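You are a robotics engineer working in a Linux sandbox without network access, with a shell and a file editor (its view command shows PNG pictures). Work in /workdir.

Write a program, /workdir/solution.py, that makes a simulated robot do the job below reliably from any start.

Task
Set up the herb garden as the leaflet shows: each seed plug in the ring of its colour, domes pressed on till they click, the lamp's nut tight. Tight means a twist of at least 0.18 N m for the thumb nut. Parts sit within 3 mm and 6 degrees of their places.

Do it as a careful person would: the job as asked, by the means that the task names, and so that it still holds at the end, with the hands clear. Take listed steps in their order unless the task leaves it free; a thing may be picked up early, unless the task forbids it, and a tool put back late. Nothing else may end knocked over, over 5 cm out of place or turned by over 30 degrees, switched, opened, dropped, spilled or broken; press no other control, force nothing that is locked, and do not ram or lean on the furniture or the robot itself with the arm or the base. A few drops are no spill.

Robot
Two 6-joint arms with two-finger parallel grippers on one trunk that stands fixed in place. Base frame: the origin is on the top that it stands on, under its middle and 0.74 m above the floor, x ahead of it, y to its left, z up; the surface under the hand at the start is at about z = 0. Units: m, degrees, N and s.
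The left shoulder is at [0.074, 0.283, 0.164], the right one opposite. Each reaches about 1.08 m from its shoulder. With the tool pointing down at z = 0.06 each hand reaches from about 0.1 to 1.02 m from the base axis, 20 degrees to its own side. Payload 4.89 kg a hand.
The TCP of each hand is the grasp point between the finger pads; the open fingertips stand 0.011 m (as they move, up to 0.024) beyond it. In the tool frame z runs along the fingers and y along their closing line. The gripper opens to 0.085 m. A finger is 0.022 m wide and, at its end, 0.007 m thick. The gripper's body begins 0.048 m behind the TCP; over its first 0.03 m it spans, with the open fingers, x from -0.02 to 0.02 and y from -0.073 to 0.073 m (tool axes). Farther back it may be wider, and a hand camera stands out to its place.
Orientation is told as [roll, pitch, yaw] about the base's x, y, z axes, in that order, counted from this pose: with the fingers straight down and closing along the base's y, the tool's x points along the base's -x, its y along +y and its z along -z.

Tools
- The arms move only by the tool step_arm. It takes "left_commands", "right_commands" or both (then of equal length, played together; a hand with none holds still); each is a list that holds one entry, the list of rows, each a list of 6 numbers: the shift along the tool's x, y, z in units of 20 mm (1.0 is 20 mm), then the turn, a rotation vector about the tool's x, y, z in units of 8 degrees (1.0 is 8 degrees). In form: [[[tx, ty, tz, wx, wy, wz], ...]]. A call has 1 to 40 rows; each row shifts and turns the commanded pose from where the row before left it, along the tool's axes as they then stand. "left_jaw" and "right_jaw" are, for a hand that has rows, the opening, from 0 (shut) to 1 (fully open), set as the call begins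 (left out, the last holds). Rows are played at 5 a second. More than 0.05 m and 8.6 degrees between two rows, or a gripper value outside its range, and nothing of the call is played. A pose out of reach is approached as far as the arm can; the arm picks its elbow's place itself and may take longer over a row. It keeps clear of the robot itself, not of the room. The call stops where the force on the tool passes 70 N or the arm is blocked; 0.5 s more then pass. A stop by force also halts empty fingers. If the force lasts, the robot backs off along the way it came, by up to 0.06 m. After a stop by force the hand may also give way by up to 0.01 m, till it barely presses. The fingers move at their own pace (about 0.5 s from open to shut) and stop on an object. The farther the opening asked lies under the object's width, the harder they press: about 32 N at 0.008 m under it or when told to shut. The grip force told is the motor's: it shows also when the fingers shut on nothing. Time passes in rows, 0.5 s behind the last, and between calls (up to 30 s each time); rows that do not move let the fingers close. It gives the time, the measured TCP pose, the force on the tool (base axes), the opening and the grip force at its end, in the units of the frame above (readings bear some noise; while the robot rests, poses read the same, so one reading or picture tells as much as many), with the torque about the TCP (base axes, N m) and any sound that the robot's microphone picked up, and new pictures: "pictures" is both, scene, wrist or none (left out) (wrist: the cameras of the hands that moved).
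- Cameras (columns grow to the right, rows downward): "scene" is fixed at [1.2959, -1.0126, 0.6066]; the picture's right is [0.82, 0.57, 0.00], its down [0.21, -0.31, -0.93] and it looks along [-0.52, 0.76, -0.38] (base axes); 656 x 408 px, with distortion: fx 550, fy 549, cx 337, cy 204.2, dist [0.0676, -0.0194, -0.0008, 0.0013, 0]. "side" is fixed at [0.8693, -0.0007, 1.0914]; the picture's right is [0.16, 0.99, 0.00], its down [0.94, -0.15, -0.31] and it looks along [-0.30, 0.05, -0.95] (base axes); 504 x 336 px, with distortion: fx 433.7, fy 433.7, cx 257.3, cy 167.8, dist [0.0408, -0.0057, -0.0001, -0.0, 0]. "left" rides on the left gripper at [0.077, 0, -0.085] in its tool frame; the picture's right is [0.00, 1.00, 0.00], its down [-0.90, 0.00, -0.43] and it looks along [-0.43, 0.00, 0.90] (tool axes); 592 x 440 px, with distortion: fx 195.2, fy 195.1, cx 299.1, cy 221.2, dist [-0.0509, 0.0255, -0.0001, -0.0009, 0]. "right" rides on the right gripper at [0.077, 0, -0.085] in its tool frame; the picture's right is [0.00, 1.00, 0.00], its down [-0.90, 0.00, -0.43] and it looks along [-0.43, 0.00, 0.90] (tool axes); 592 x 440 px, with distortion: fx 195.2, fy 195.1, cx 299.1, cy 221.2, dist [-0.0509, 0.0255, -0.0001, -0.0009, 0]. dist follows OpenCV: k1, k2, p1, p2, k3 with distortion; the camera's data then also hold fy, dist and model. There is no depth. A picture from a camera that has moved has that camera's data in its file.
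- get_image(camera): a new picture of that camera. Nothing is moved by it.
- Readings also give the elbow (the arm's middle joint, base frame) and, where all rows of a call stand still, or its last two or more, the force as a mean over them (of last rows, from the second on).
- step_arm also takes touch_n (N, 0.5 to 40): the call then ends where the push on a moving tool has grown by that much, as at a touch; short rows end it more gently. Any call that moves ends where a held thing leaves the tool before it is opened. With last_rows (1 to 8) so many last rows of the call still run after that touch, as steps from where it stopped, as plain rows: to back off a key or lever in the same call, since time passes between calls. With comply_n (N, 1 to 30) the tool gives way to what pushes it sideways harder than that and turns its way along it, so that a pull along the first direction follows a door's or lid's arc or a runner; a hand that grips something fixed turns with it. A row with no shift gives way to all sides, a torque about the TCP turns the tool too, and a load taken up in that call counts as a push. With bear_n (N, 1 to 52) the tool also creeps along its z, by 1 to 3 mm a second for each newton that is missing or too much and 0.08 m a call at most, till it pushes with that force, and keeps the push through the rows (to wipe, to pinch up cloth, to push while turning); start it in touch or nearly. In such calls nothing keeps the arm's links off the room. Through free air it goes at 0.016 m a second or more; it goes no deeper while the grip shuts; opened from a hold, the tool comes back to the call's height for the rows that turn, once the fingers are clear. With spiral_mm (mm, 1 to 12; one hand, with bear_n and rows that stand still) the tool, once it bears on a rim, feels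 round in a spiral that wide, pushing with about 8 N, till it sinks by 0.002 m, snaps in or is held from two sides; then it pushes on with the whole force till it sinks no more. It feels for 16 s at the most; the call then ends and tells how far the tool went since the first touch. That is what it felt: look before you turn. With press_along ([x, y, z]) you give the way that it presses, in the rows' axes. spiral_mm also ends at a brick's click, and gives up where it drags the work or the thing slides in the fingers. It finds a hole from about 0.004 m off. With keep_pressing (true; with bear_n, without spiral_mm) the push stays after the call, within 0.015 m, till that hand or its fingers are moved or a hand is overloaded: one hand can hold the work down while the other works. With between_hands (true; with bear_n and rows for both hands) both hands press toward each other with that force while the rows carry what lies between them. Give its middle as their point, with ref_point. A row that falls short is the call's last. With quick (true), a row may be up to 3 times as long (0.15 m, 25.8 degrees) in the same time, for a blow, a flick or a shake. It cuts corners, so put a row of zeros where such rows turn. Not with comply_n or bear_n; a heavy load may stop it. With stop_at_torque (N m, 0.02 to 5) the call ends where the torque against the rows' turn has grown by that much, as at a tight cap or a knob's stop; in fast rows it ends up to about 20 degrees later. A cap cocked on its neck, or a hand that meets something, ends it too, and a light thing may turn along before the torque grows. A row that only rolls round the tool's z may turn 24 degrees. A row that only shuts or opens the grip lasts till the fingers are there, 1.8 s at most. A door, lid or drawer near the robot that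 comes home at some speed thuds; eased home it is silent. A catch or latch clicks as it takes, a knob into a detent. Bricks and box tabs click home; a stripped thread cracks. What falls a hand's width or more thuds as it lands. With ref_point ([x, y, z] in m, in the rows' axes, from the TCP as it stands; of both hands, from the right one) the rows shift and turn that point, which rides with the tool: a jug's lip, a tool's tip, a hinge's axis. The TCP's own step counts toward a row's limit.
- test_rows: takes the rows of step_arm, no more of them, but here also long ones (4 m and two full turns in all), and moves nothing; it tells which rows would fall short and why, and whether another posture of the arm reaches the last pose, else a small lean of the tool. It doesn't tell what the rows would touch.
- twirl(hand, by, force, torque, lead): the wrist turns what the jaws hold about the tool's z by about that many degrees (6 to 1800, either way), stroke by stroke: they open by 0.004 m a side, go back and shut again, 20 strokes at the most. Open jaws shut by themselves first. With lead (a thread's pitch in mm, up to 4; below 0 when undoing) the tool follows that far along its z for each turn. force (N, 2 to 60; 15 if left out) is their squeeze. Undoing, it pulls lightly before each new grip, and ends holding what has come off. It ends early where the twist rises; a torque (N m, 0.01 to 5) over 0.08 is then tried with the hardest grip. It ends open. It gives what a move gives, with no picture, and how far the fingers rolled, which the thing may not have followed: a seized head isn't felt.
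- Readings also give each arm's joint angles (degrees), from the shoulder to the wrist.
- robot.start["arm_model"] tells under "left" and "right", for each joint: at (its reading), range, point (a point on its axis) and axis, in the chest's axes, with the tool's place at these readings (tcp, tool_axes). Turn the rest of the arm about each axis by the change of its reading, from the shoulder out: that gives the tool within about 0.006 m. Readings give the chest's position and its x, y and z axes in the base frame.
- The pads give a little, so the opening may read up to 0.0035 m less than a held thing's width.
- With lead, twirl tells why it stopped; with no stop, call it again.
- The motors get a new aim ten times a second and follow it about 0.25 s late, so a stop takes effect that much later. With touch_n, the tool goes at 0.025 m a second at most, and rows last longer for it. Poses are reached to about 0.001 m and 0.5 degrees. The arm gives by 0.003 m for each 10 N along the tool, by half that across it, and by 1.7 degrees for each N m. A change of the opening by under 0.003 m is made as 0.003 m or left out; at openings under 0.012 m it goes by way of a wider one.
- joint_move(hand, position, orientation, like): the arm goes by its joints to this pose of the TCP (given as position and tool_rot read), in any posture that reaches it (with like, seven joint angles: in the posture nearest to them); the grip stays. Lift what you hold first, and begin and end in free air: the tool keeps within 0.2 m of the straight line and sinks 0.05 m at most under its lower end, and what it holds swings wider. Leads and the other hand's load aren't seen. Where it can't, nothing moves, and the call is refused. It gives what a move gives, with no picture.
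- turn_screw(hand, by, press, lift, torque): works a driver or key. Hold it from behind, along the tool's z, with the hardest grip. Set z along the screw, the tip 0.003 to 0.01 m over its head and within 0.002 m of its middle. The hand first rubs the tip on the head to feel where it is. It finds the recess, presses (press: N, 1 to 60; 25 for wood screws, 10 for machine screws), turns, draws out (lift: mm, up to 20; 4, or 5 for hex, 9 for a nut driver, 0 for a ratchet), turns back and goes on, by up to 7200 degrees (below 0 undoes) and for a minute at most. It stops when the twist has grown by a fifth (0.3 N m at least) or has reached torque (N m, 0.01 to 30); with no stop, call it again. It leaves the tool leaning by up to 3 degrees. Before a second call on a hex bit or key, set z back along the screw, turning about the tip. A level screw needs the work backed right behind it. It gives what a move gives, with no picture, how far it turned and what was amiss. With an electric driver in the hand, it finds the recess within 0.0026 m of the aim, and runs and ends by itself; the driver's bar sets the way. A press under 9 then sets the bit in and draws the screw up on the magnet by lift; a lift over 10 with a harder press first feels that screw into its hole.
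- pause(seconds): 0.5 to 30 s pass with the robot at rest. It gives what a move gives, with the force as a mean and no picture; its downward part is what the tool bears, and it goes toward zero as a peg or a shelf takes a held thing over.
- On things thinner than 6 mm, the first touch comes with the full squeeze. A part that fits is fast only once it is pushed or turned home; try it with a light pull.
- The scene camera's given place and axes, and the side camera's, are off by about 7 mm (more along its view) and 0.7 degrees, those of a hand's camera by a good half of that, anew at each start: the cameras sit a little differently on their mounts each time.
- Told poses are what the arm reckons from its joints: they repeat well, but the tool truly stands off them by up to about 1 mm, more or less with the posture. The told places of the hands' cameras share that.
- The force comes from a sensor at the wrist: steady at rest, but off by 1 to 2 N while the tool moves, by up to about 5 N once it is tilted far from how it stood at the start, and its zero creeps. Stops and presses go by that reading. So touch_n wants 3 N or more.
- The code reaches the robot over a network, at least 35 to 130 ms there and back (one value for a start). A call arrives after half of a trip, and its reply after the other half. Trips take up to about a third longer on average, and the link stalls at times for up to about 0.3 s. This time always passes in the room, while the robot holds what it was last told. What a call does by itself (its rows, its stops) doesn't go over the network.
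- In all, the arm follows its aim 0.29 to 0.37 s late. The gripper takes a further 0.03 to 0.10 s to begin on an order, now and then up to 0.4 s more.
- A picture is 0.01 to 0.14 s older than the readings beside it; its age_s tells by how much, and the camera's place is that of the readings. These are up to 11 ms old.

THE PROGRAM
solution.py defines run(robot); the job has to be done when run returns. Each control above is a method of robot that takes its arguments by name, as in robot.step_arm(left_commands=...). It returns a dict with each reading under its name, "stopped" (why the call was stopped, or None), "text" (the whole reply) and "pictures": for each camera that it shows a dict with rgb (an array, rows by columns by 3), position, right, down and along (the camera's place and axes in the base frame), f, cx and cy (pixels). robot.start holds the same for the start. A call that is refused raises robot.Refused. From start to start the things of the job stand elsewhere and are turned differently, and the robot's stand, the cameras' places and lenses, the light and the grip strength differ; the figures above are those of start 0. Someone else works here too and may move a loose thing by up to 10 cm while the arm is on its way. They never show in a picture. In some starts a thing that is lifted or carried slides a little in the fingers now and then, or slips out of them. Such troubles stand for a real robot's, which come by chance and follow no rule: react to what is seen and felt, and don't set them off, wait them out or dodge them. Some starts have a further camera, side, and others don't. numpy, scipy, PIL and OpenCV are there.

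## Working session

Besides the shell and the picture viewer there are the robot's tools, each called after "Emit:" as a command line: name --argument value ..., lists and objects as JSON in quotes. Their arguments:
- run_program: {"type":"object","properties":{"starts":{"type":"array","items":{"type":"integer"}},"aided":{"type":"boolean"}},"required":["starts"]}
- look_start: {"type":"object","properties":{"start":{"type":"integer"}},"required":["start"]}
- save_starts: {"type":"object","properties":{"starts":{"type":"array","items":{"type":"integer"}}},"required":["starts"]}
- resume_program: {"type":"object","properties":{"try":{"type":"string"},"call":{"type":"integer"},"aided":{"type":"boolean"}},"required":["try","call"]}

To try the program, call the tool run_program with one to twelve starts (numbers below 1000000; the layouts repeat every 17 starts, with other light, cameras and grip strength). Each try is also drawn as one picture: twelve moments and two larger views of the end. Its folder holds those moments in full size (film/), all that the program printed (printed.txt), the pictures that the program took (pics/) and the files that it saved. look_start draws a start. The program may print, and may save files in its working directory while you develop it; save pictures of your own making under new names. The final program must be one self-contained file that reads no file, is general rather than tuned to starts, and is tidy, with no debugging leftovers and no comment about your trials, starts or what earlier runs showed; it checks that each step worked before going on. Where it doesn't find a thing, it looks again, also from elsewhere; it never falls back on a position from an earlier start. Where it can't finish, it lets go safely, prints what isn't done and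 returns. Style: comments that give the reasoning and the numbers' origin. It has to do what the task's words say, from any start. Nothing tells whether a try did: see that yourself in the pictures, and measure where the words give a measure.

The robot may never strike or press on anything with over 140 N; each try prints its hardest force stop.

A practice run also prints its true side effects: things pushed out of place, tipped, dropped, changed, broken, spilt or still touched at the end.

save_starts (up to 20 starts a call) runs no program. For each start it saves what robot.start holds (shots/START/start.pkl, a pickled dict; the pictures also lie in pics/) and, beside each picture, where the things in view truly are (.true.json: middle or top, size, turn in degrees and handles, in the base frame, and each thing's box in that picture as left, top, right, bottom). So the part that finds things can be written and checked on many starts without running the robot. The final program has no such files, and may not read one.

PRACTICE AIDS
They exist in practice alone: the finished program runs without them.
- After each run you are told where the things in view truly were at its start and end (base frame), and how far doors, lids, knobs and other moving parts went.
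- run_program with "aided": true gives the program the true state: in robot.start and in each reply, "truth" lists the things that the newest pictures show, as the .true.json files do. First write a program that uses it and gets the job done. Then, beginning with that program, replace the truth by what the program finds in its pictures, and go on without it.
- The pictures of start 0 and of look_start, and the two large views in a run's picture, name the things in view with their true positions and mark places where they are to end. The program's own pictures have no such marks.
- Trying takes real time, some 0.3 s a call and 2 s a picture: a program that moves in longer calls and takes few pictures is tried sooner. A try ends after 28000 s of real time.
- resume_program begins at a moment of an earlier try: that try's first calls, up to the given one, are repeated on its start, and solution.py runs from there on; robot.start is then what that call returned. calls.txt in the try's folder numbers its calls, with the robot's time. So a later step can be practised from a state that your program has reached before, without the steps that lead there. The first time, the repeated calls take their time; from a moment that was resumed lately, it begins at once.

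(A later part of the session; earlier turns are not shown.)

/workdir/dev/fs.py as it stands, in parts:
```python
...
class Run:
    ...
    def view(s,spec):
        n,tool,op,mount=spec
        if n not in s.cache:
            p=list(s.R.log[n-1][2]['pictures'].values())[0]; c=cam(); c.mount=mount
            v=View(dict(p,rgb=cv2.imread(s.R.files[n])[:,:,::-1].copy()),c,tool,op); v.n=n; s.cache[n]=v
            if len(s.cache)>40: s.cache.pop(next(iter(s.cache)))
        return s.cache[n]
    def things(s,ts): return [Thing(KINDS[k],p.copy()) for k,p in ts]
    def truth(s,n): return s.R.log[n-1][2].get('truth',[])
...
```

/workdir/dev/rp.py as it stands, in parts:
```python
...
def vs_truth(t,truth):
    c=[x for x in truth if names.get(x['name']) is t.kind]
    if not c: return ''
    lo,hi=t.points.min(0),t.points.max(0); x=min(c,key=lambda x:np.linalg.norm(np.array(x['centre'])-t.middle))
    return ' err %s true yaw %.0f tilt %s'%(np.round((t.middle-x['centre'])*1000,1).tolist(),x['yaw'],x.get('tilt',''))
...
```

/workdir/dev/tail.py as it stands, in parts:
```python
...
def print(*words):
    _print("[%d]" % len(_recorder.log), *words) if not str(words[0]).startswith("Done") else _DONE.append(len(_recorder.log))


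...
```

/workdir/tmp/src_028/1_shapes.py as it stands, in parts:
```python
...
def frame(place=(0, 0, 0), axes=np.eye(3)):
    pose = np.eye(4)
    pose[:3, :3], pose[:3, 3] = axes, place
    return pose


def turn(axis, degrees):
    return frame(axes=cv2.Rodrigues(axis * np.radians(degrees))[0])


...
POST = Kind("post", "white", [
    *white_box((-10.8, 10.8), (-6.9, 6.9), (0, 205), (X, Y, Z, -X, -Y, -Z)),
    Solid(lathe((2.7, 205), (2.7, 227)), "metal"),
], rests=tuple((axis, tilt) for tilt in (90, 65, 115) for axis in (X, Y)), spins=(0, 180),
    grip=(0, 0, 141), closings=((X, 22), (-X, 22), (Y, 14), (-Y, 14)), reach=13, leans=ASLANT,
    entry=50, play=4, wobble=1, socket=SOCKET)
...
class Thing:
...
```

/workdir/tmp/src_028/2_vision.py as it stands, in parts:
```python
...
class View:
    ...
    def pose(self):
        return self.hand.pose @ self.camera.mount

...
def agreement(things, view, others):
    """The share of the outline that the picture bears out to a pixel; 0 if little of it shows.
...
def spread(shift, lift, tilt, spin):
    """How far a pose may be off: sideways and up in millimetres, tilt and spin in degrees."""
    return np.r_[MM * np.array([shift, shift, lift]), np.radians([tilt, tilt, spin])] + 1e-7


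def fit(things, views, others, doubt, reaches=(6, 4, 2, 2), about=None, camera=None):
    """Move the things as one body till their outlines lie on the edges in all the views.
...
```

```bash
cd /workdir/dev && cat q20.py; python3 q20.py 028; python3 fs.py 028_start1043 246 312 | cut -c1-210
```

```text
"""attempts per insertion, from the stored fits: q20.py prefixes"""
import sys,glob,pickle,collections,re
C=collections.defaultdict(list)
for d in sorted(sum((glob.glob('/workdir/runs/%s_*'%p) for p in sys.argv[1].split(',')),[])):
    try: F=pickle.load(open(d+'/fits.pkl','rb'))
    except Exception: continue
    cur=None; n=collections.Counter(); load=None
    for f in F:
        if f['who']=='trial': load=f['after'][0][0]
        if f['who']=='seat' and len(f['views'])>1: n[(load,cur)]+=1
        if f['who']=='measure': cur=f['n']
    for (k,c),v in n.items(): C[k.split()[-1]].append((v,d.split('/')[-1]))
for k,v in C.items(): print(k,sorted(collections.Counter(a for a,_ in v).items()),[(a,b[:3]+b[9:]) for a,b in v if a>2])
deck [(1, 12)] []
basket [(1, 36)] []
plug [(1, 36)] []
dome [(1, 34), (2, 1), (4, 1)] [(4, '0281048')]
post [(1, 9), (2, 1), (3, 1), (12, 4)] [(12, '0281043'), (12, '0281043'), (12, '0281043'), (12, '0281043'), (3, '0281057')]
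lamp [(1, 11)] []
nut [(1, 10), (3, 1)] [(3, '0281060')]
#246 t607 l r1  p[542.6,293.4,114.6] [-0.3,36.3,88.9] F[-1.2,0.9,-2.5] w0.0 g22  
#247 t609 l r3 jaw=1.0 p[542.6,293.4,114.6] [-0.3,36.3,88.9] F[-1.0,1.2,-2.2] w85.1 g0  
#248 t616 l r26 jaw=1.0 p[582.0,214.9,239.5] [0.0,0.3,0.2] F[-0.4,-0.4,0.7] w85.1 g0  
#250 t618 l r7 jaw=1.0 p[581.9,295.6,239.8] [0.0,0.3,0.2] F[0.1,-0.9,0.1] w85.1 g0  
     fit[756] fit_propped v[251] 0.35 post (535.1 757.4 27.8) yaw -98.0 tilt 69.1 moved [1.8, 1.8, 5.1] err [-22.7, 394.9, 47.3] true yaw -155 tilt 91
     fit[757] fit_propped v[251] 0.23 post (539.3 742.9 5.1) yaw -11.9 tilt 62.1 moved [3.9, -5.8, -1.2] err [-22.8, 387.0, 37.2] true yaw -155 tilt 91
     fit[758] fit_propped v[251] 0.56 post (555.6 549.6 101.5) yaw 167.9 tilt 112.2 moved [4.8, -1.9, 2.5] err [37.9, 394.3, 37.5] true yaw -155 tilt 91
     fit[759] fit_propped v[251] 0.35 post (626.6 814.1 28.3) yaw -45.7 tilt 95.2 moved [-12.0, 3.0, 5.3] err [5.7, 477.2, -3.0] true yaw -155 tilt 91
     fit[760] fit_propped v[251] 0.28 post (470.3 645.0 21.6) yaw 42.6 tilt 87.6 moved [-1.3, 9.5, 9.7] err [14.3, 463.2, 5.2] true yaw -155 tilt 91
     fit[761] fit_propped v[251] 0.01 post (573.8 -179.4 106.0) yaw 157.2 tilt 115.1 moved [-5.0, -2.9, 1.3] err [125.8, -483.3, 36.8] true yaw -155 tilt 91
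     fit[762] fit_propped v[251] 0.05 post (588.2 -147.0 106.1) yaw 56.8 tilt 109.0 moved [1.1, -6.6, 13.0] err [138.1, -463.7, 48.1] true yaw -155 tilt 91
     fit[763] fit_propped v[251] 0.18 post (800.0 -211.5 3.9) yaw 138.4 tilt 55.1 moved [9.7, 3.0, 4.5] err [193.2, -404.7, 47.8] true yaw -155 tilt 91
     fit[764] fit_propped v[251] 0.22 post (644.7 -281.1 16.5) yaw 80.2 tilt 64.8 moved [-0.0, -0.2, 0.6] err [122.3, -437.9, 43.8] true yaw -155 tilt 91
     fit[765] fit_propped v[251] 0.40 post (860.1 -123.7 -3.8) yaw -98.1 tilt 57.2 moved [-6.7, -2.9, -1.3] err [225.5, -369.6, 36.6] true yaw -155 tilt 91
     fit[766] fit_propped v[251] 0.05 post (643.6 -272.2 9.9) yaw 176.8 tilt 62.8 moved [-0.8, -1.3, 2.6] err [108.9, -429.4, 40.8] true yaw -155 tilt 91
     fit[767] fit_propped v[251] 0.25 post (705.3 -63.3 104.2) yaw 103.5 tilt 115.5 moved [-2.0, 0.2, -0.2] err [194.9, -419.4, 34.4] true yaw -155 tilt 91
     fit[768] fit_propped v[251] 0.78 post (506.9 346.0 12.0) yaw -69.5 tilt 86.3 moved [-0.4, 0.7, 0.9] err [11.3, -16.2, -1.7] true yaw -155 tilt 91
     fit[769] fit_propped v[251] 0.55 post (588.1 148.3 74.9) yaw -70.6 tilt 106.8 moved [2.3, -4.0, -12.3] err [6.8, -9.2, 21.2] true yaw -155 tilt 91
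     fit[770] fit_propped v[251] 0.15 post (589.2 150.0 14.6) yaw -157.4 tilt 93.6 moved [3.4, -8.1, -4.1] err [5.6, -3.5, -13.4] true yaw -155 tilt 91
     fit[771] fit_propped v[251] 0.19 post (510.6 340.8 -1.3) yaw 22.0 tilt 84.4 moved [3.5, -6.5, -1.6] err [12.9, -22.0, -11.3] true yaw -155 tilt 91
     fit[772] fit_propped v[251] 0.44 post (568.5 201.5 21.1) yaw 114.5 tilt 76.7 moved [-3.3, 8.1, -14.6] err [-16.4, 44.4, 26.2] true yaw -155 tilt 91
     fit[773] fit_propped v[249, 251] 0.62 post (506.2 344.5 11.2) yaw -145.1 tilt 88.1 moved [-0.7, -1.6, -4.3] err [10.6, -17.8, -6.0] true yaw -155 tilt 91
     fit[774] take_stock v[249, 251] 0.64 post (506.1 344.4 11.4) yaw -146.2 tilt 88.1 moved [-0.0, -0.1, 0.1] err [10.6, -18.0, -5.9] true yaw -155 tilt 91
#252 t627 l r19  p[350.5,424.9,380.0] [0.1,0.2,0.2] F[0.6,-1.0,0.7] w85.1 g0  
#253 t635 r r36 jaw=0.424 p[586.8,153.7,128.2] [-0.1,0.0,-67.0] F[-0.1,0.4,0.8] w36.1 g0  
     fit[776] measure v[254] 0.74 post (506.9 339.8 5.1) yaw -145.6 tilt 87.8 moved [2.0, -4.0, -5.6] err [12.6, -22.0, -11.5] true yaw -155 tilt 91
#255 t638 r r9  p[558.9,221.8,57.0] [-1.6,-0.2,-66.4] F[0.1,0.4,0.5] w36.1 g0  
     fit[780] measure v[254, 256] 0.76 post (506.3 338.3 3.8) yaw -147.8 tilt 88.2 moved [-0.2, -1.4, -2.0] err [12.3, -23.4, -13.6] true yaw -155 tilt 91
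#257 t640 r r3  p[558.8,220.1,54.9] [-2.6,0.1,-65.9] F[-0.1,0.6,0.7] w36.1 g0  
#258 t642 r r3  p[559.4,219.4,54.7] [-2.6,0.1,-65.9] F[0.1,0.7,0.0] w36.1 g0  
#259 t645 r r12 touch_n=4 p[559.0,220.2,28.9] [-2.5,0.1,-66.0] F[-0.9,0.3,4.2] w36.1 g0  
#260 t647 r r4 jaw=0.0 p[559.3,220.4,29.9] [-2.2,0.1,-65.1] F[0.1,-1.0,6.4] w14.5 g29  
#261 t656 r r38  p[455.0,-333.4,125.4] [10.0,2.1,59.6] F[0.0,0.7,-0.2] w14.0 g29  
#262 t657 r r4  p[460.7,-332.9,52.7] [10.0,2.0,60.1] F[-0.2,0.9,-0.3] w14.0 g29  
#263 t660 r r11 touch_n=4 p[460.8,-333.2,31.2] [10.0,2.0,60.1] F[-0.4,0.5,1.6] w14.0 g29 stopped in row 11 (right hand): the force on the tool change 
#264 t662 r r3 jaw=0.282 p[460.8,-333.0,31.8] [10.0,2.0,60.2] F[-1.0,1.6,2.3] w23.7 g0  
#265 t666 r r10 jaw=0.424 p[495.6,-264.6,119.0] [0.2,-0.1,60.1] F[0.0,0.3,0.6] w36.3 g0  
     fit[782] measure v[266] 0.75 post (401.5 -451.0 10.2) yaw -131.9 tilt 90.7 moved [0.9, -2.8, -0.8] err [10.0, 22.6, -7.2] true yaw 32 tilt 90
#267 t669 r r9  p[457.0,-333.6,52.4] [0.1,0.5,64.9] F[0.5,0.5,0.2] w36.3 g0  
     fit[784] measure v[266, 268] 0.75 post (400.3 -453.7 14.6) yaw 97.3 tilt 89.6 moved [-1.2, -2.7, 6.7] err [8.8, 19.9, -0.6] true yaw 32 tilt 90
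#269 t670 r r3  p[455.3,-335.9,58.2] [0.3,-0.7,64.9] F[0.3,0.3,-0.6] w36.3 g0  
#270 t673 r r10 touch_n=4 p[455.4,-336.2,34.6] [0.3,-0.6,64.9] F[0.2,0.3,0.8] w36.3 g0  
#271 t675 r r4 jaw=0.0 p[455.4,-336.2,34.7] [0.3,-0.7,64.9] F[-0.2,0.5,0.5] w14.0 g29  
#272 t678 r r8  p[458.9,-331.8,125.0] [-0.1,-0.6,60.5] F[-0.2,0.7,-0.6] w14.0 g29  
#273 t679 r r4  p[458.1,-332.0,49.8] [-0.1,-0.7,60.5] F[-0.1,0.2,-0.6] w14.0 g29  
#274 t682 r r11 touch_n=4 p[458.9,-331.5,35.4] [-0.2,-0.1,60.5] F[0.7,0.5,1.3] w14.0 g30 stopped in row 9 (right hand): the force on the tool changed 
#275 t684 r r3 jaw=0.282 p[458.8,-331.5,35.3] [-0.2,-0.1,60.5] F[0.4,0.4,0.8] w23.9 g0  
#276 t688 r r17 jaw=0.282 p[495.8,-267.2,127.2] [0.3,47.6,60.8] F[0.1,0.6,1.5] w23.9 g0  
     fit[786] measure v[277] 0.75 post (394.2 -444.3 18.1) yaw -109.7 tilt 90.7 moved [-0.5, 0.2, 0.3] err [10.3, 19.4, -0.3] true yaw -120 tilt 89
#278 t691 r r8  p[470.4,-310.7,61.1] [0.2,48.7,60.7] F[0.0,0.8,1.5] w23.9 g0  
     fit[787] measure v[277, 279] 0.75 post (394.3 -444.4 18.3) yaw -111.3 tilt 91.1 moved [0.0, -0.1, -0.6] err [10.4, 19.2, -1.0] true yaw -120 tilt 89
#280 t693 r r3  p[470.4,-310.7,61.2] [0.2,48.7,60.7] F[0.4,0.6,1.5] w23.9 g0  
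#281 t694 r r3  p[470.4,-310.6,61.1] [-0.1,49.4,60.4] F[0.2,1.2,1.2] w23.9 g0  
#282 t698 r r13 touch_n=4 p[470.4,-310.7,29.7] [-0.1,49.4,60.4] F[0.5,1.3,1.5] w23.9 g0  
#283 t699 r r4 jaw=0.0 p[470.3,-310.7,29.8] [-0.1,49.4,60.4] F[0.1,1.1,1.0] w14.0 g29  
#284 t706 r r29  p[530.6,-123.0,252.4] [-0.1,-41.4,28.0] F[-1.0,-0.1,-0.8] w14.0 g29  
     fit[788] trial v[285] 0.82 post (542.6 -115.8 98.8) yaw 27.9 tilt 0.4 moved [-0.0, 0.2, 0.0] err [1.3, 0.8, 22.3] true yaw 28 tilt 180
     fit[937] trial v[285] 0.84 post (548.5 -112.6 90.0) yaw 27.9 tilt 2.4 moved [0.4, 0.5, 0.1] err [2.6, 1.6, 13.4] true yaw 28 tilt 180
     fit[958] follow_garden v[285] 0.69 tank (512.9 -55.7 0.0) yaw -152.0 tilt 0.0 moved [0.4, 0.8, 0.0] err [0.2, 0.3, -0.5] true yaw -152 tilt 0
     fit[959] seat v[285] 0.81 socket (512.2 -56.1 0.0) yaw -152.0 tilt 0.0 moved [-0.6, -0.4, -0.0]
#286 t712 r r5  p[530.7,-121.7,234.7] [-0.2,-41.4,28.0] F[-0.3,0.0,-0.2] w14.0 g28  
     fit[960] trial v[287] 0.83 post (542.8 -114.9 81.1) yaw 27.9 tilt 0.3 moved [0.0, -0.0, 0.0] err [1.4, 1.1, 22.6] true yaw 28 tilt 180
     fit[1110] trial v[287] 0.85 post (544.2 -114.2 72.2) yaw 27.8 tilt 0.3 moved [0.4, 0.2, 0.1] err [1.8, 1.3, 13.7] true yaw 28 tilt 180
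     fit[1130] follow_garden v[287] 0.67 tank (513.2 -55.4 0.0) yaw -152.3 tilt 0.0 moved [0.3, 0.3, 0.0] err [0.5, 0.6, -0.5] true yaw -152 tilt 0
     fit[1131] seat v[285, 287] 0.56 socket (512.7 -55.8 0.0) yaw -152.3 tilt 0.0 moved [-0.6, -0.5, -0.0]
#288 t716 r r3  p[530.6,-121.7,234.7] [-0.2,-41.4,28.0] F[-0.4,0.3,-0.3] w14.0 g28  
#289 t720 r r25 touch_n=4 p[531.0,-121.3,200.7] [-0.1,-41.5,28.0] F[0.5,-0.3,0.5] w14.0 g29 stopped in row 16 (right hand): the force on the tool change 
#290 t722 r r3 bear_n=5.7 p[530.9,-121.3,200.7] [-0.1,-41.5,28.0] F[-0.2,-0.5,5.1] w14.0 g29  
#291 t723 r r11 touch_n=4 p[531.0,-121.2,200.7] [-0.1,-41.6,28.0] F[0.7,0.0,0.9] w14.0 g29 stopped in row 3 (right hand): the force on the tool changed 
#292 t724 r r3 bear_n=14.7 p[530.8,-121.3,200.7] [-0.2,-41.7,28.0] F[-1.2,-0.6,13.2] w14.0 g29  
#293 t727 r r8 touch_n=7 p[531.0,-121.0,227.9] [-0.2,-41.7,28.0] F[-0.2,0.4,-0.8] w14.0 g29  
#294 t729 r r5  p[530.8,-121.0,253.1] [-0.8,-41.8,27.9] F[-0.8,0.0,-1.1] w14.0 g29  
     fit[1132] trial v[295] 0.81 post (544.1 -114.7 99.6) yaw 27.4 tilt 0.2 moved [-0.1, 0.0, 0.0] err [0.9, 0.5, 22.1] true yaw 27 tilt 179
     fit[1165] trial v[295] 0.84 post (539.2 -117.4 106.3) yaw 27.4 tilt 0.3 moved [0.1, 0.1, 0.0] err [-4.3, -2.1, 28.8] true yaw 27 tilt 179
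     fit[1302] follow_garden v[295] 0.69 tank (513.0 -55.5 0.0) yaw -152.1 tilt 0.0 moved [-0.3, -0.1, 0.0] err [0.3, 0.5, -0.5] true yaw -152 tilt 0
     fit[1303] seat v[295] 0.85 socket (512.4 -55.8 0.0) yaw -152.1 tilt 0.0 moved [-0.5, -0.3, -0.0]
#296 t734 r r5  p[530.5,-121.5,234.4] [-0.8,-41.7,28.4] F[-0.7,0.0,-0.6] w14.0 g29  
     fit[1304] trial v[297] 0.83 post (543.6 -115.5 80.9) yaw 27.9 tilt 0.3 moved [0.0, -0.0, 0.0] err [1.5, 1.1, 22.4] true yaw 28 tilt 179
     fit[1364] trial v[297] 0.86 post (535.2 -119.8 85.5) yaw 27.9 tilt 2.3 moved [-0.1, -0.1, -0.0] err [-3.0, -1.3, 26.9] true yaw 28 tilt 179
     fit[1474] follow_garden v[297] 0.68 tank (512.9 -55.6 0.0) yaw -152.3 tilt 0.0 moved [-0.1, -0.1, 0.0] err [0.2, 0.3, -0.5] true yaw -152 tilt 0
     fit[1475] seat v[295, 297] 0.61 socket (512.6 -55.7 0.0) yaw -152.3 tilt 0.0 moved [-0.3, -0.1, -0.0]
#298 t739 r r3  p[530.5,-121.5,234.4] [-0.8,-41.7,28.4] F[-0.6,-0.2,-0.4] w14.0 g28  
#299 t743 r r25 touch_n=4 p[530.8,-120.8,200.6] [-0.6,-41.8,27.8] F[-0.8,0.4,0.1] w14.0 g29 stopped in row 16 (right hand): the force on the tool change 
#300 t745 r r3 bear_n=5.6 p[529.8,-121.3,200.5] [-0.6,-42.2,27.9] F[-0.5,0.8,5.0] w14.0 g29  
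#301 t746 r r11 touch_n=4 p[529.7,-121.3,200.5] [-0.6,-42.2,27.9] F[-1.0,0.4,1.2] w14.0 g29 stopped in row 3 (right hand): the force on the tool changed 
#302 t747 r r3 bear_n=14.6 p[529.8,-121.1,200.5] [-0.7,-42.2,27.9] F[-1.8,-0.1,15.4] w14.0 g29  
#303 t750 r r8 touch_n=7 p[530.3,-120.8,227.9] [-0.7,-41.7,28.0] F[-0.5,-0.1,-1.0] w14.0 g28  
#304 t752 r r5  p[530.6,-120.6,252.6] [-0.7,-41.7,28.0] F[-1.0,-0.1,-1.0] w14.0 g29  
     fit[1476] trial v[305] 0.82 post (543.5 -114.0 99.1) yaw 27.5 tilt 0.0 moved [-0.0, 0.1, 0.0] err [0.6, 1.0, 21.6] true yaw 28 tilt 180
     fit[1509] trial v[305] 0.85 post (538.5 -116.7 105.8) yaw 27.6 tilt 0.1 moved [0.1, 0.1, -0.0] err [-4.6, -1.7, 28.3] true yaw 28 tilt 180
     fit[1646] follow_garden v[305] 0.69 tank (512.9 -55.7 0.0) yaw -152.0 tilt 0.0 moved [0.0, -0.0, 0.0] err [0.2, 0.3, -0.5] true yaw -152 tilt 0
     fit[1647] seat v[305] 0.90 socket (512.4 -55.7 0.0) yaw -152.0 tilt 0.0 moved [-0.5, -0.0, -0.0]
#306 t757 r r5  p[530.7,-120.6,234.5] [-0.7,-41.7,28.5] F[-0.8,-0.6,-0.3] w14.0 g29  
     fit[1648] trial v[307] 0.83 post (543.7 -114.2 81.0) yaw 28.1 tilt 0.1 moved [0.0, -0.1, 0.0] err [0.7, 1.1, 22.5] true yaw 28 tilt 180
     fit[1798] trial v[307] 0.85 post (544.4 -113.9 72.1) yaw 28.0 tilt 0.3 moved [0.2, 0.1, 0.0] err [0.9, 1.1, 13.6] true yaw 28 tilt 180
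     fit[1818] follow_garden v[307] 0.66 tank (513.0 -55.2 0.0) yaw -152.2 tilt 0.0 moved [0.1, 0.4, 0.0] err [0.3, 0.7, -0.5] true yaw -152 tilt 0
     fit[1819] seat v[305, 307] 0.56 socket (512.7 -55.6 0.0) yaw -152.2 tilt 0.0 moved [-0.3, -0.3, -0.0]
#308 t762 r r3  p[531.6,-122.1,234.0] [-0.7,-41.7,28.5] F[-0.8,-0.2,-0.9] w14.0 g29  
#309 t764 r r25 touch_n=4 p[531.4,-121.3,225.9] [-0.3,-41.6,28.2] F[-1.3,1.3,-1.5] w14.0 g29 stopped in row 6 (right hand): the force on the tool changed 
#310 t765 r r3 bear_n=5.1 p[530.9,-121.7,222.8] [-0.3,-41.6,28.2] F[-1.5,0.8,-0.8] w14.0 g29  
#311 t768 r r21 touch_n=4 p[531.3,-121.6,200.7] [-0.4,-41.7,28.2] F[-0.9,0.7,0.5] w14.0 g29 stopped in row 12 (right hand): the force on the tool change 
#312 t770 r r3 bear_n=5.1 p[531.4,-121.9,200.7] [-0.2,-41.8,28.1] F[-2.0,1.6,5.1] w14.0 g29  
```

View /workdir/runs/028_start1043/film.png

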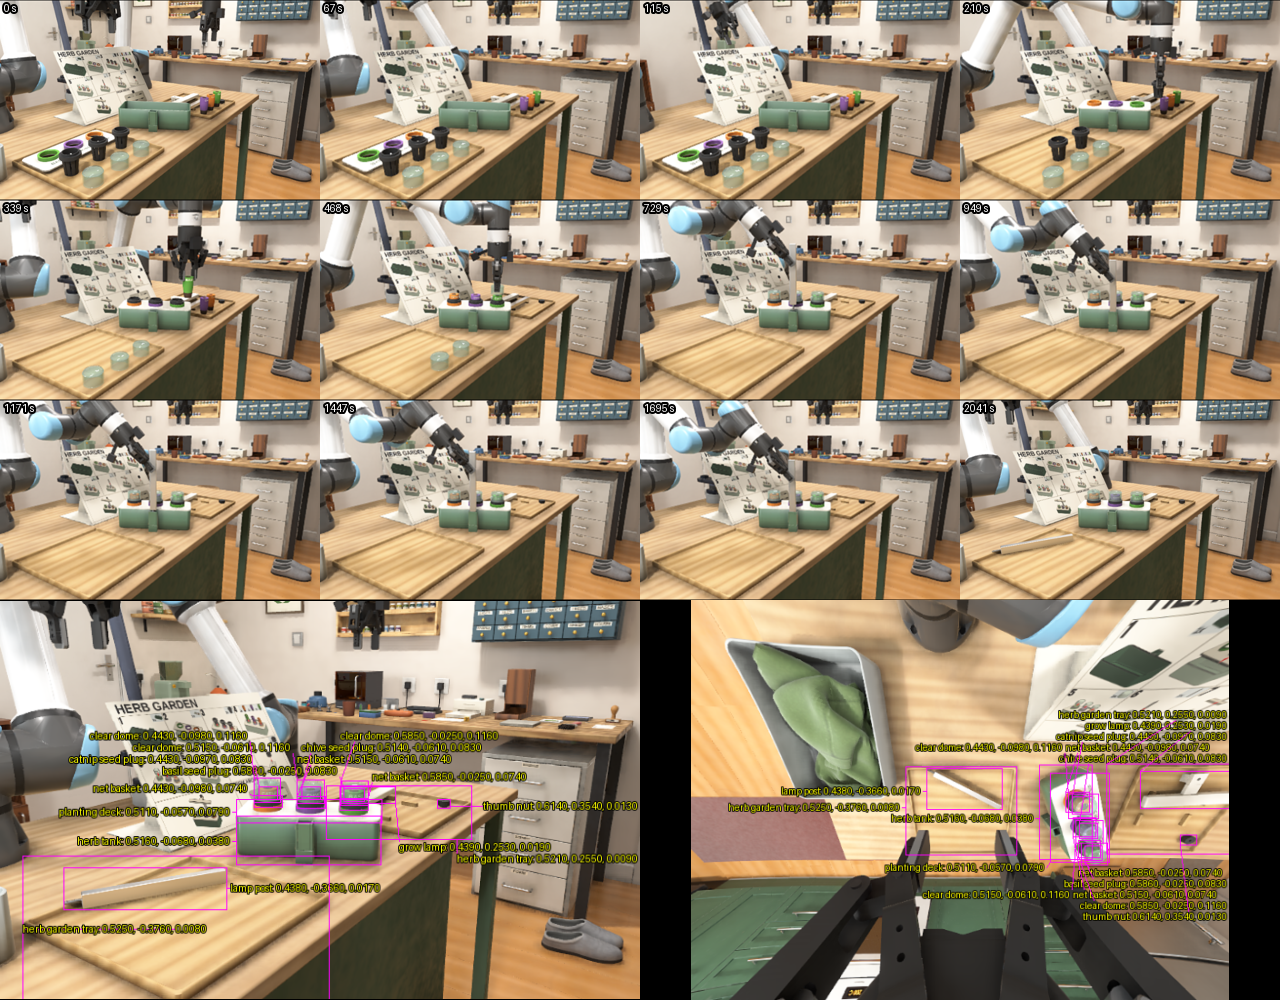

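```bash
cd /workdir/dev && cat > q32.py <<'E'
"""post: score as measured against the reversed post"""
from fs import *
import glob,os
END=frame(0.205*Z)@turn(X,180)
for d in sorted(glob.glob('../runs/%s'%sys.argv[1])):
    try: r=Run(os.path.basename(d))
    except Exception as e: continue
    for i,f in enumerate(r.fits):
        if f['who']=='measure' and f['after'][0][0]=='post' and f['doubt'][2]>.001:
            views=[r.view(v) for v in f['views']]; o=r.things(f['others']); t=r.things(f['after'])[0]
            rev=Thing(POST,t.pose@END); s=fit([rev],views,o,spread(3,3,1.5,2))
            print(os.path.basename(d),i,[v.n for v in views],'%.2f rev %.2f'%(f['sure'],s),'each',[round(agreement([t],v,o)-agreement([rev],v,o),2) for v in views],vs_truth(t,r.truth(views[-1].n)),'<<<<' if s>f['sure'] else '',flush=True)
E
(python3 q32.py '028_*' > ../tmp/q32a.txt & python3 q32.py '027_*' > ../tmp/q32b.txt; wait); cat ../tmp/q32a.txt ../tmp/q32b.txt | sed 's/np.float64//g' | cut -c1-150
```

```text
028_start1043 748 [236] 0.98 rev 0.84 each [(0.15)]  err [0.0, -0.3, -2.3] true yaw 180 tilt 90 
028_start1043 751 [236, 238] 0.95 rev 0.82 each [(0.12), (0.14)]  err [0.4, -0.2, -0.8] true yaw 180 tilt 90 
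028_start1043 776 [254] 0.74 rev 1.00 each [(-0.26)]  err [12.6, -22.0, -11.5] true yaw -155 tilt 91 <<<<
028_start1043 780 [254, 256] 0.76 rev 0.71 each [(-0.22), (0.05)]  err [12.3, -23.4, -13.6] true yaw -155 tilt 91 
028_start1043 782 [266] 0.75 rev 1.00 each [(-0.25)]  err [10.0, 22.6, -7.2] true yaw 32 tilt 90 <<<<
028_start1043 784 [266, 268] 0.75 rev 0.97 each [(-0.25), (-0.13)]  err [8.8, 19.9, -0.6] true yaw 32 tilt 90 <<<<
028_start1043 786 [277] 0.75 rev 0.99 each [(-0.24)]  err [10.3, 19.4, -0.3] true yaw -120 tilt 89 <<<<
028_start1043 787 [277, 279] 0.75 rev 0.95 each [(-0.24), (0.04)]  err [10.4, 19.2, -1.0] true yaw -120 tilt 89 <<<<
028_start1043 4917 [417] 0.76 rev 1.00 each [(-0.24)]  err [10.6, 20.4, -0.9] true yaw -119 tilt 89 <<<<
028_start1043 4919 [417, 419] 0.76 rev 1.00 each [(-0.24), (-0.15)]  err [10.3, 19.6, 0.0] true yaw -119 tilt 89 <<<<
028_start1043 4921 [428] 0.75 rev 0.98 each [(-0.24)]  err [10.2, 19.0, -0.1] true yaw -120 tilt 89 <<<<
028_start1043 4922 [428, 430] 0.75 rev 0.98 each [(-0.23), (0.01)]  err [10.2, 18.9, -0.8] true yaw -120 tilt 89 <<<<
028_start1043 9052 [568] 0.74 rev 0.98 each [(-0.24)]  err [11.2, 18.8, -1.2] true yaw -119 tilt 89 <<<<
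028_start1043 9053 [568, 570] 0.75 rev 0.97 each [(-0.25), (0.03)]  err [10.9, 18.9, -1.8] true yaw -119 tilt 89 <<<<
028_start1043 13183 [724] 0.73 rev 0.97 each [(-0.24)]  err [10.8, 19.3, -2.3] true yaw -119 tilt 89 <<<<
028_start1043 13184 [724, 726] 0.74 rev 0.95 each [(-0.21), (0.03)]  err [10.9, 19.2, -2.5] true yaw -119 tilt 89 <<<<
028_start1043 17314 [885] 0.75 rev 0.97 each [(-0.22)]  err [10.0, 19.2, -2.9] true yaw -119 tilt 89 <<<<
028_start1043 17315 [885, 887] 0.75 rev 0.97 each [(-0.21), (0.02)]  err [10.1, 19.2, -3.0] true yaw -119 tilt 89 <<<<
028_start1046 912 [279] 0.98 rev 0.80 each [(0.18)]  err [1.2, 0.8, -2.4] true yaw 174 tilt 90 
028_start1046 914 [279, 281] 0.95 rev 0.79 each [(0.15), (0.18)]  err [0.8, 0.9, -2.4] true yaw 174 tilt 90 
028_start1046 948 [298] 0.93 rev 0.74 each [(0.19)]  err [0.2, -0.7, 1.1] true yaw 174 tilt 90 
028_start1046 949 [298, 300] 0.94 rev 0.67 each [(0.2), (0.31)]  err [0.1, -0.9, 0.9] true yaw 174 tilt 90 
028_start1046 951 [309] 0.93 rev 0.80 each [(0.13)]  err [0.3, 0.6, 1.0] true yaw 161 tilt 90 
028_start1046 953 [309, 311] 0.92 rev 0.80 each [(0.12), (0.19)]  err [0.1, 0.6, -0.3] true yaw 161 tilt 90 
028_start1048 895 [285] 0.98 rev 0.80 each [(0.17)]  err [0.1, 0.0, -2.9] true yaw -172 tilt 90 
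028_start1048 898 [285, 287] 0.93 rev 0.75 each [(0.18), (0.18)]  err [0.2, 0.2, -2.1] true yaw -172 tilt 90 
028_start1048 935 [305] 0.99 rev 1.00 each [(-0.01)]  err [-1.3, -0.0, 0.1] true yaw -172 tilt 90 <<<<
028_start1048 938 [305, 307] 0.72 rev 0.58 each [(0.13), (0.18)]  err [-0.2, 0.2, 0.5] true yaw -172 tilt 90 
028_start1048 940 [319] 1.00 rev 0.83 each [(0.16)]  err [-1.1, -0.8, 0.1] true yaw 20 tilt 90 
028_start1048 941 [319, 321] 0.99 rev 0.83 each [(0.16), (0.17)]  err [-1.1, -0.3, -2.0] true yaw 20 tilt 90 
028_start1052 216 [240] 1.00 rev 0.85 each [(0.15)]  err [-1.6, 0.1, -1.5] true yaw 177 tilt 90 
028_start1052 218 [240, 242] 0.97 rev 0.83 each [(0.14), (0.16)]  err [-1.7, 0.2, -1.0] true yaw 177 tilt 90 
028_start1053 378 [235] 0.96 rev 0.80 each [(0.16)]  err [-0.3, 0.8, -0.8] true yaw 178 tilt 90 
028_start1053 380 [235, 237] 0.97 rev 0.79 each [(0.17), (0.19)]  err [-0.5, 0.8, -0.2] true yaw 178 tilt 90 
028_start1054 834 [228] 0.98 rev 0.80 each [(0.18)]  err [-0.8, 0.1, -1.1] true yaw 179 tilt 90 
028_start1054 837 [228, 230] 0.94 rev 0.79 each [(0.18), (0.13)]  err [-0.9, 0.3, -0.4] true yaw 179 tilt 90 
028_start1055 658 [234] 0.97 rev 0.80 each [(0.17)]  err [0.1, -0.0, -2.3] true yaw -179 tilt 90 
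028_start1055 660 [234, 236] 0.97 rev 0.80 each [(0.17), (0.17)]  err [-0.4, -0.0, -2.8] true yaw -179 tilt 90 
028_start1056 837 [226] 1.00 rev 0.82 each [(0.18)]  err [-1.1, 0.8, 0.2] true yaw 177 tilt 90 
028_start1056 839 [226, 228] 0.99 rev 0.80 each [(0.18), (0.19)]  err [-0.5, 1.2, 1.5] true yaw 177 tilt 90 
028_start1057 288 [229] 0.95 rev 0.84 each [(0.12)]  err [0.1, 0.0, -1.8] true yaw 179 tilt 90 
028_start1057 290 [229, 231] 0.97 rev 0.82 each [(0.13), (0.17)]  err [-0.0, -0.1, -3.0] true yaw 179 tilt 90 
028_start1058 854 [233] 0.98 rev 0.81 each [(0.17)]  err [0.2, 0.9, -0.9] true yaw 178 tilt 90 
028_start1058 857 [233, 235] 0.98 rev 0.79 each [(0.18), (0.19)]  err [0.1, 0.9, -1.2] true yaw 178 tilt 90 
028_start1059 565 [226] 0.96 rev 0.80 each [(0.16)]  err [0.2, 0.7, -1.3] true yaw -180 tilt 90 
028_start1059 568 [226, 228] 0.84 rev 0.65 each [(0.18), (0.19)]  err [0.0, 0.7, -1.9] true yaw -180 tilt 90 
028_start1060 748 [231] 0.98 rev 0.83 each [(0.15)]  err [0.0, 0.0, -0.7] true yaw 180 tilt 90 
028_start1060 750 [231, 233] 0.96 rev 0.81 each [(0.15), (0.16)]  err [0.1, -0.0, -0.8] true yaw 180 tilt 90 
027_start1033 746 [234] 0.81 rev 0.73 each [(0.08)]  err [0.5, -2.4, -4.8] true yaw -177 tilt 90 
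027_start1033 748 [234, 236] 0.88 rev 0.75 each [(0.06), (0.19)]  err [0.5, -2.0, -3.2] true yaw -177 tilt 90 
027_start1034 1320 [282] 0.95 rev 0.80 each [(0.15)]  err [0.0, 1.2, -0.3] true yaw 180 tilt 90 
027_start1034 1322 [282, 284] 0.95 rev 0.79 each [(0.16), (0.19)]  err [-0.2, 1.4, 0.0] true yaw 180 tilt 90 
027_start1042 655 [230] 0.96 rev 0.80 each [(0.17)]  err [-0.3, 0.8, -2.3] true yaw -180 tilt 90 
027_start1042 657 [230, 232] 0.95 rev 0.79 each [(0.16), (0.2)]  err [-0.3, 0.9, -1.8] true yaw -180 tilt 90 
027_start1042 692 [250] 0.98 rev 0.76 each [(0.22)]  err [-0.1, -0.4, -0.2] true yaw 6 tilt 90 
027_start1042 693 [250, 252] 0.93 rev 0.63 each [(0.2), (0.29)]  err [0.0, -0.1, 0.3] true yaw 6 tilt 90 
027_start1042 695 [262] 1.00 rev 0.81 each [(0.19)]  err [0.3, -0.5, 0.0] true yaw -150 tilt 90 
027_start1042 696 [262, 264] 1.00 rev 0.81 each [(0.19), (0.18)]  err [0.3, -0.0, -1.5] true yaw -150 tilt 90 
027_start1043 1022 [242] 0.96 rev 0.84 each [(0.12)]  err [0.0, -0.0, -2.4] true yaw 180 tilt 90 
027_start1043 1025 [242, 244] 0.95 rev 0.82 each [(0.11), (0.14)]  err [0.6, -0.0, -1.2] true yaw 180 tilt 90 
027_start1043 1060 [262] 0.98 rev 0.76 each [(0.22)]  err [0.1, 0.1, 0.8] true yaw 12 tilt 93 
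027_start1043 1061 [262, 264] 0.90 rev 0.62 each [(0.24), (0.28)]  err [0.2, -0.0, 0.0] true yaw 12 tilt 93 
027_start1043 1063 [273] 0.95 rev 0.80 each [(0.16)]  err [0.6, 0.7, 0.7] true yaw -19 tilt 90 
027_start1043 1064 [273, 275] 0.95 rev 0.80 each [(0.15), (0.19)]  err [0.5, 0.6, -0.3] true yaw -19 tilt 90 
027_start1044 472 [236] 0.98 rev 0.82 each [(0.16)]  err [-0.7, 0.1, -2.8] true yaw 174 tilt 90 
027_start1044 475 [236, 238] 0.98 rev 0.82 each [(0.16), (0.16)]  err [-1.0, 0.2, -2.4] true yaw 174 tilt 90 
027_start1044 506 [256] 0.90 rev 0.96 each [(-0.06)]  err [-1.1, -0.4, 2.3] true yaw -96 tilt 93 <<<<
027_start1044 509 [256, 258] 0.83 rev 0.63 each [(-0.04), (0.23)]  err [-0.7, -0.2, -0.3] true yaw -96 tilt 93 
027_start1044 511 [269] 0.99 rev 0.83 each [(0.16)]  err [-0.2, -0.0, -0.9] true yaw -28 tilt 90 
027_start1044 512 [269, 271] 0.94 rev 0.82 each [(0.17), (0.1)]  err [-0.1, 0.2, -1.6] true yaw -28 tilt 90 
027_start1045 1110 [236] 0.96 rev 0.83 each [(0.13)]  err [1.4, 1.6, -1.7] true yaw -176 tilt 90 
027_start1045 1113 [236, 238] 0.97 rev 0.83 each [(0.13), (0.14)]  err [1.3, 1.7, -0.3] true yaw -176 tilt 90 
027_start1045 1151 [255] 0.97 rev 1.00 each [(-0.03)]  err [-1.1, -0.1, -0.7] true yaw 179 tilt 90 <<<<
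027_start1045 1154 [255, 257] 0.96 rev 0.99 each [(-0.04), (0.0)]  err [-0.5, -0.8, 0.1] true yaw 179 tilt 90 <<<<
027_start1045 1156 [268] 0.97 rev 0.81 each [(0.16)]  err [0.2, 0.4, 0.1] true yaw 150 tilt 90 
027_start1045 1157 [268, 270] 0.98 rev 0.81 each [(0.17), (0.18)]  err [0.3, 0.2, -0.9] true yaw 150 tilt 90 
027_start1047 836 [234] 0.99 rev 0.80 each [(0.19)]  err [0.2, -0.1, -1.2] true yaw 177 tilt 90 
027_start1047 838 [234, 236] 0.99 rev 0.80 each [(0.19), (0.2)]  err [0.1, -0.1, -1.7] true yaw 177 tilt 90 
027_start1047 869 [252] 0.98 rev 0.98 each [(0.0)]  err [0.2, 0.2, -0.9] true yaw 87 tilt 87 
027_start1047 873 [252, 254] 0.84 rev 0.76 each [(0.14), (0.08)]  err [-0.0, 0.4, 0.3] true yaw 87 tilt 87 
027_start1047 875 [265] 0.97 rev 0.82 each [(0.15)]  err [1.4, -1.8, -0.7] true yaw -28 tilt 90 
027_start1047 876 [265, 267] 0.96 rev 0.79 each [(0.16), (0.18)]  err [1.6, -1.7, -0.6] true yaw -28 tilt 90 
027_start1048 686 [249] 0.98 rev 0.79 each [(0.19)]  err [-0.4, 0.4, -1.5] true yaw -172 tilt 90 
027_start1048 689 [249, 251] 0.90 rev 0.72 each [(0.19), (0.18)]  err [0.2, 0.5, -1.3] true yaw -172 tilt 90 
027_start1048 726 [267] 0.98 rev 0.98 each [(0.0)]  err [-1.2, 0.3, -0.6] true yaw -172 tilt 90 
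027_start1048 729 [267, 269] 0.85 rev 0.75 each [(0.07), (0.1)]  err [-0.8, -0.3, 1.6] true yaw -172 tilt 90 
027_start1048 731 [279] 0.98 rev 0.81 each [(0.18)]  err [-0.5, -1.2, -0.1] true yaw 20 tilt 90 
027_start1048 732 [279, 281] 0.99 rev 0.81 each [(0.18), (0.18)]  err [-0.5, -0.7, -1.9] true yaw 20 tilt 90 
027_start1049 392 [238] 0.77 rev 0.98 each [(-0.21)]  err [3.0, -22.0, -2.2] true yaw -174 tilt 90 <<<<
027_start1049 395 [238, 240] 0.75 rev 0.96 each [(-0.21), (0.04)]  err [3.2, -22.0, -2.5] true yaw -174 tilt 90 <<<<
027_start1049 433 [256] 1.00 rev 1.00 each [(0.0)]  err [-0.1, 0.6, -1.2] true yaw -174 tilt 90 
027_start1049 436 [256, 258] 0.97 rev 0.96 each [(-0.0), (0.01)]  err [-0.4, 0.6, -1.1] true yaw -174 tilt 90 
027_start1049 438 [267] 0.92 rev 0.84 each [(0.08)]  err [-0.3, -0.0, -1.6] true yaw 150 tilt 90 
027_start1049 439 [267, 269] 0.90 rev 0.80 each [(0.06), (0.19)]  err [-0.5, -0.1, -2.9] true yaw 150 tilt 90 
027_start1050 472 [236] 0.77 rev 0.71 each [(0.05)]  err [-0.0, -2.9, -7.2] true yaw -177 tilt 90 
027_start1050 474 [236, 238] 0.79 rev 0.71 each [(0.08), (0.19)]  err [0.0, -2.7, -5.0] true yaw -177 tilt 90 
027_start1050 514 [255] 1.00 rev 1.00 each [(0.0)]  err [0.2, 1.1, -0.1] true yaw -177 tilt 90 
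027_start1050 517 [255, 257] 0.91 rev 0.73 each [(0.0), (0.21)]  err [0.1, 0.9, 2.0] true yaw -177 tilt 90 
027_start1050 519 [266] 0.91 rev 0.80 each [(0.11)]  err [0.6, -0.7, 0.9] true yaw 161 tilt 90 
027_start1050 521 [266, 268] 0.86 rev 0.79 each [(0.11), (0.07)]  err [0.6, -0.6, 0.3] true yaw 161 tilt 90 
027_start1051 524 [248] 0.99 rev 0.80 each [(0.19)]  err [-0.2, -0.1, -0.5] true yaw 180 tilt 90 
027_start1051 526 [248, 250] 0.97 rev 0.76 each [(0.18), (0.2)]  err [-0.5, -0.1, 0.9] true yaw 180 tilt 90 
027_start1051 560 [266] 0.96 rev 0.82 each [(0.14)]  err [-0.4, 0.6, 1.1] true yaw -180 tilt 90 
027_start1051 563 [266, 268] 0.92 rev 0.70 each [(0.14), (0.22)]  err [-0.2, 0.4, 0.3] true yaw -180 tilt 90 
027_start1051 565 [277] 0.89 rev 0.87 each [(0.01)]  err [0.4, 0.1, 0.3] true yaw 151 tilt 90 
027_start1051 566 [277, 279] 0.89 rev 0.87 each [(0.02), (0.13)]  err [0.2, 0.2, -0.6] true yaw 151 tilt 90 
```

```bash
cd /workdir/dev && python3 fs.py 028_start1043 251 251 768,774,780,787 2 > /dev/null
```

```text
(no output)
```

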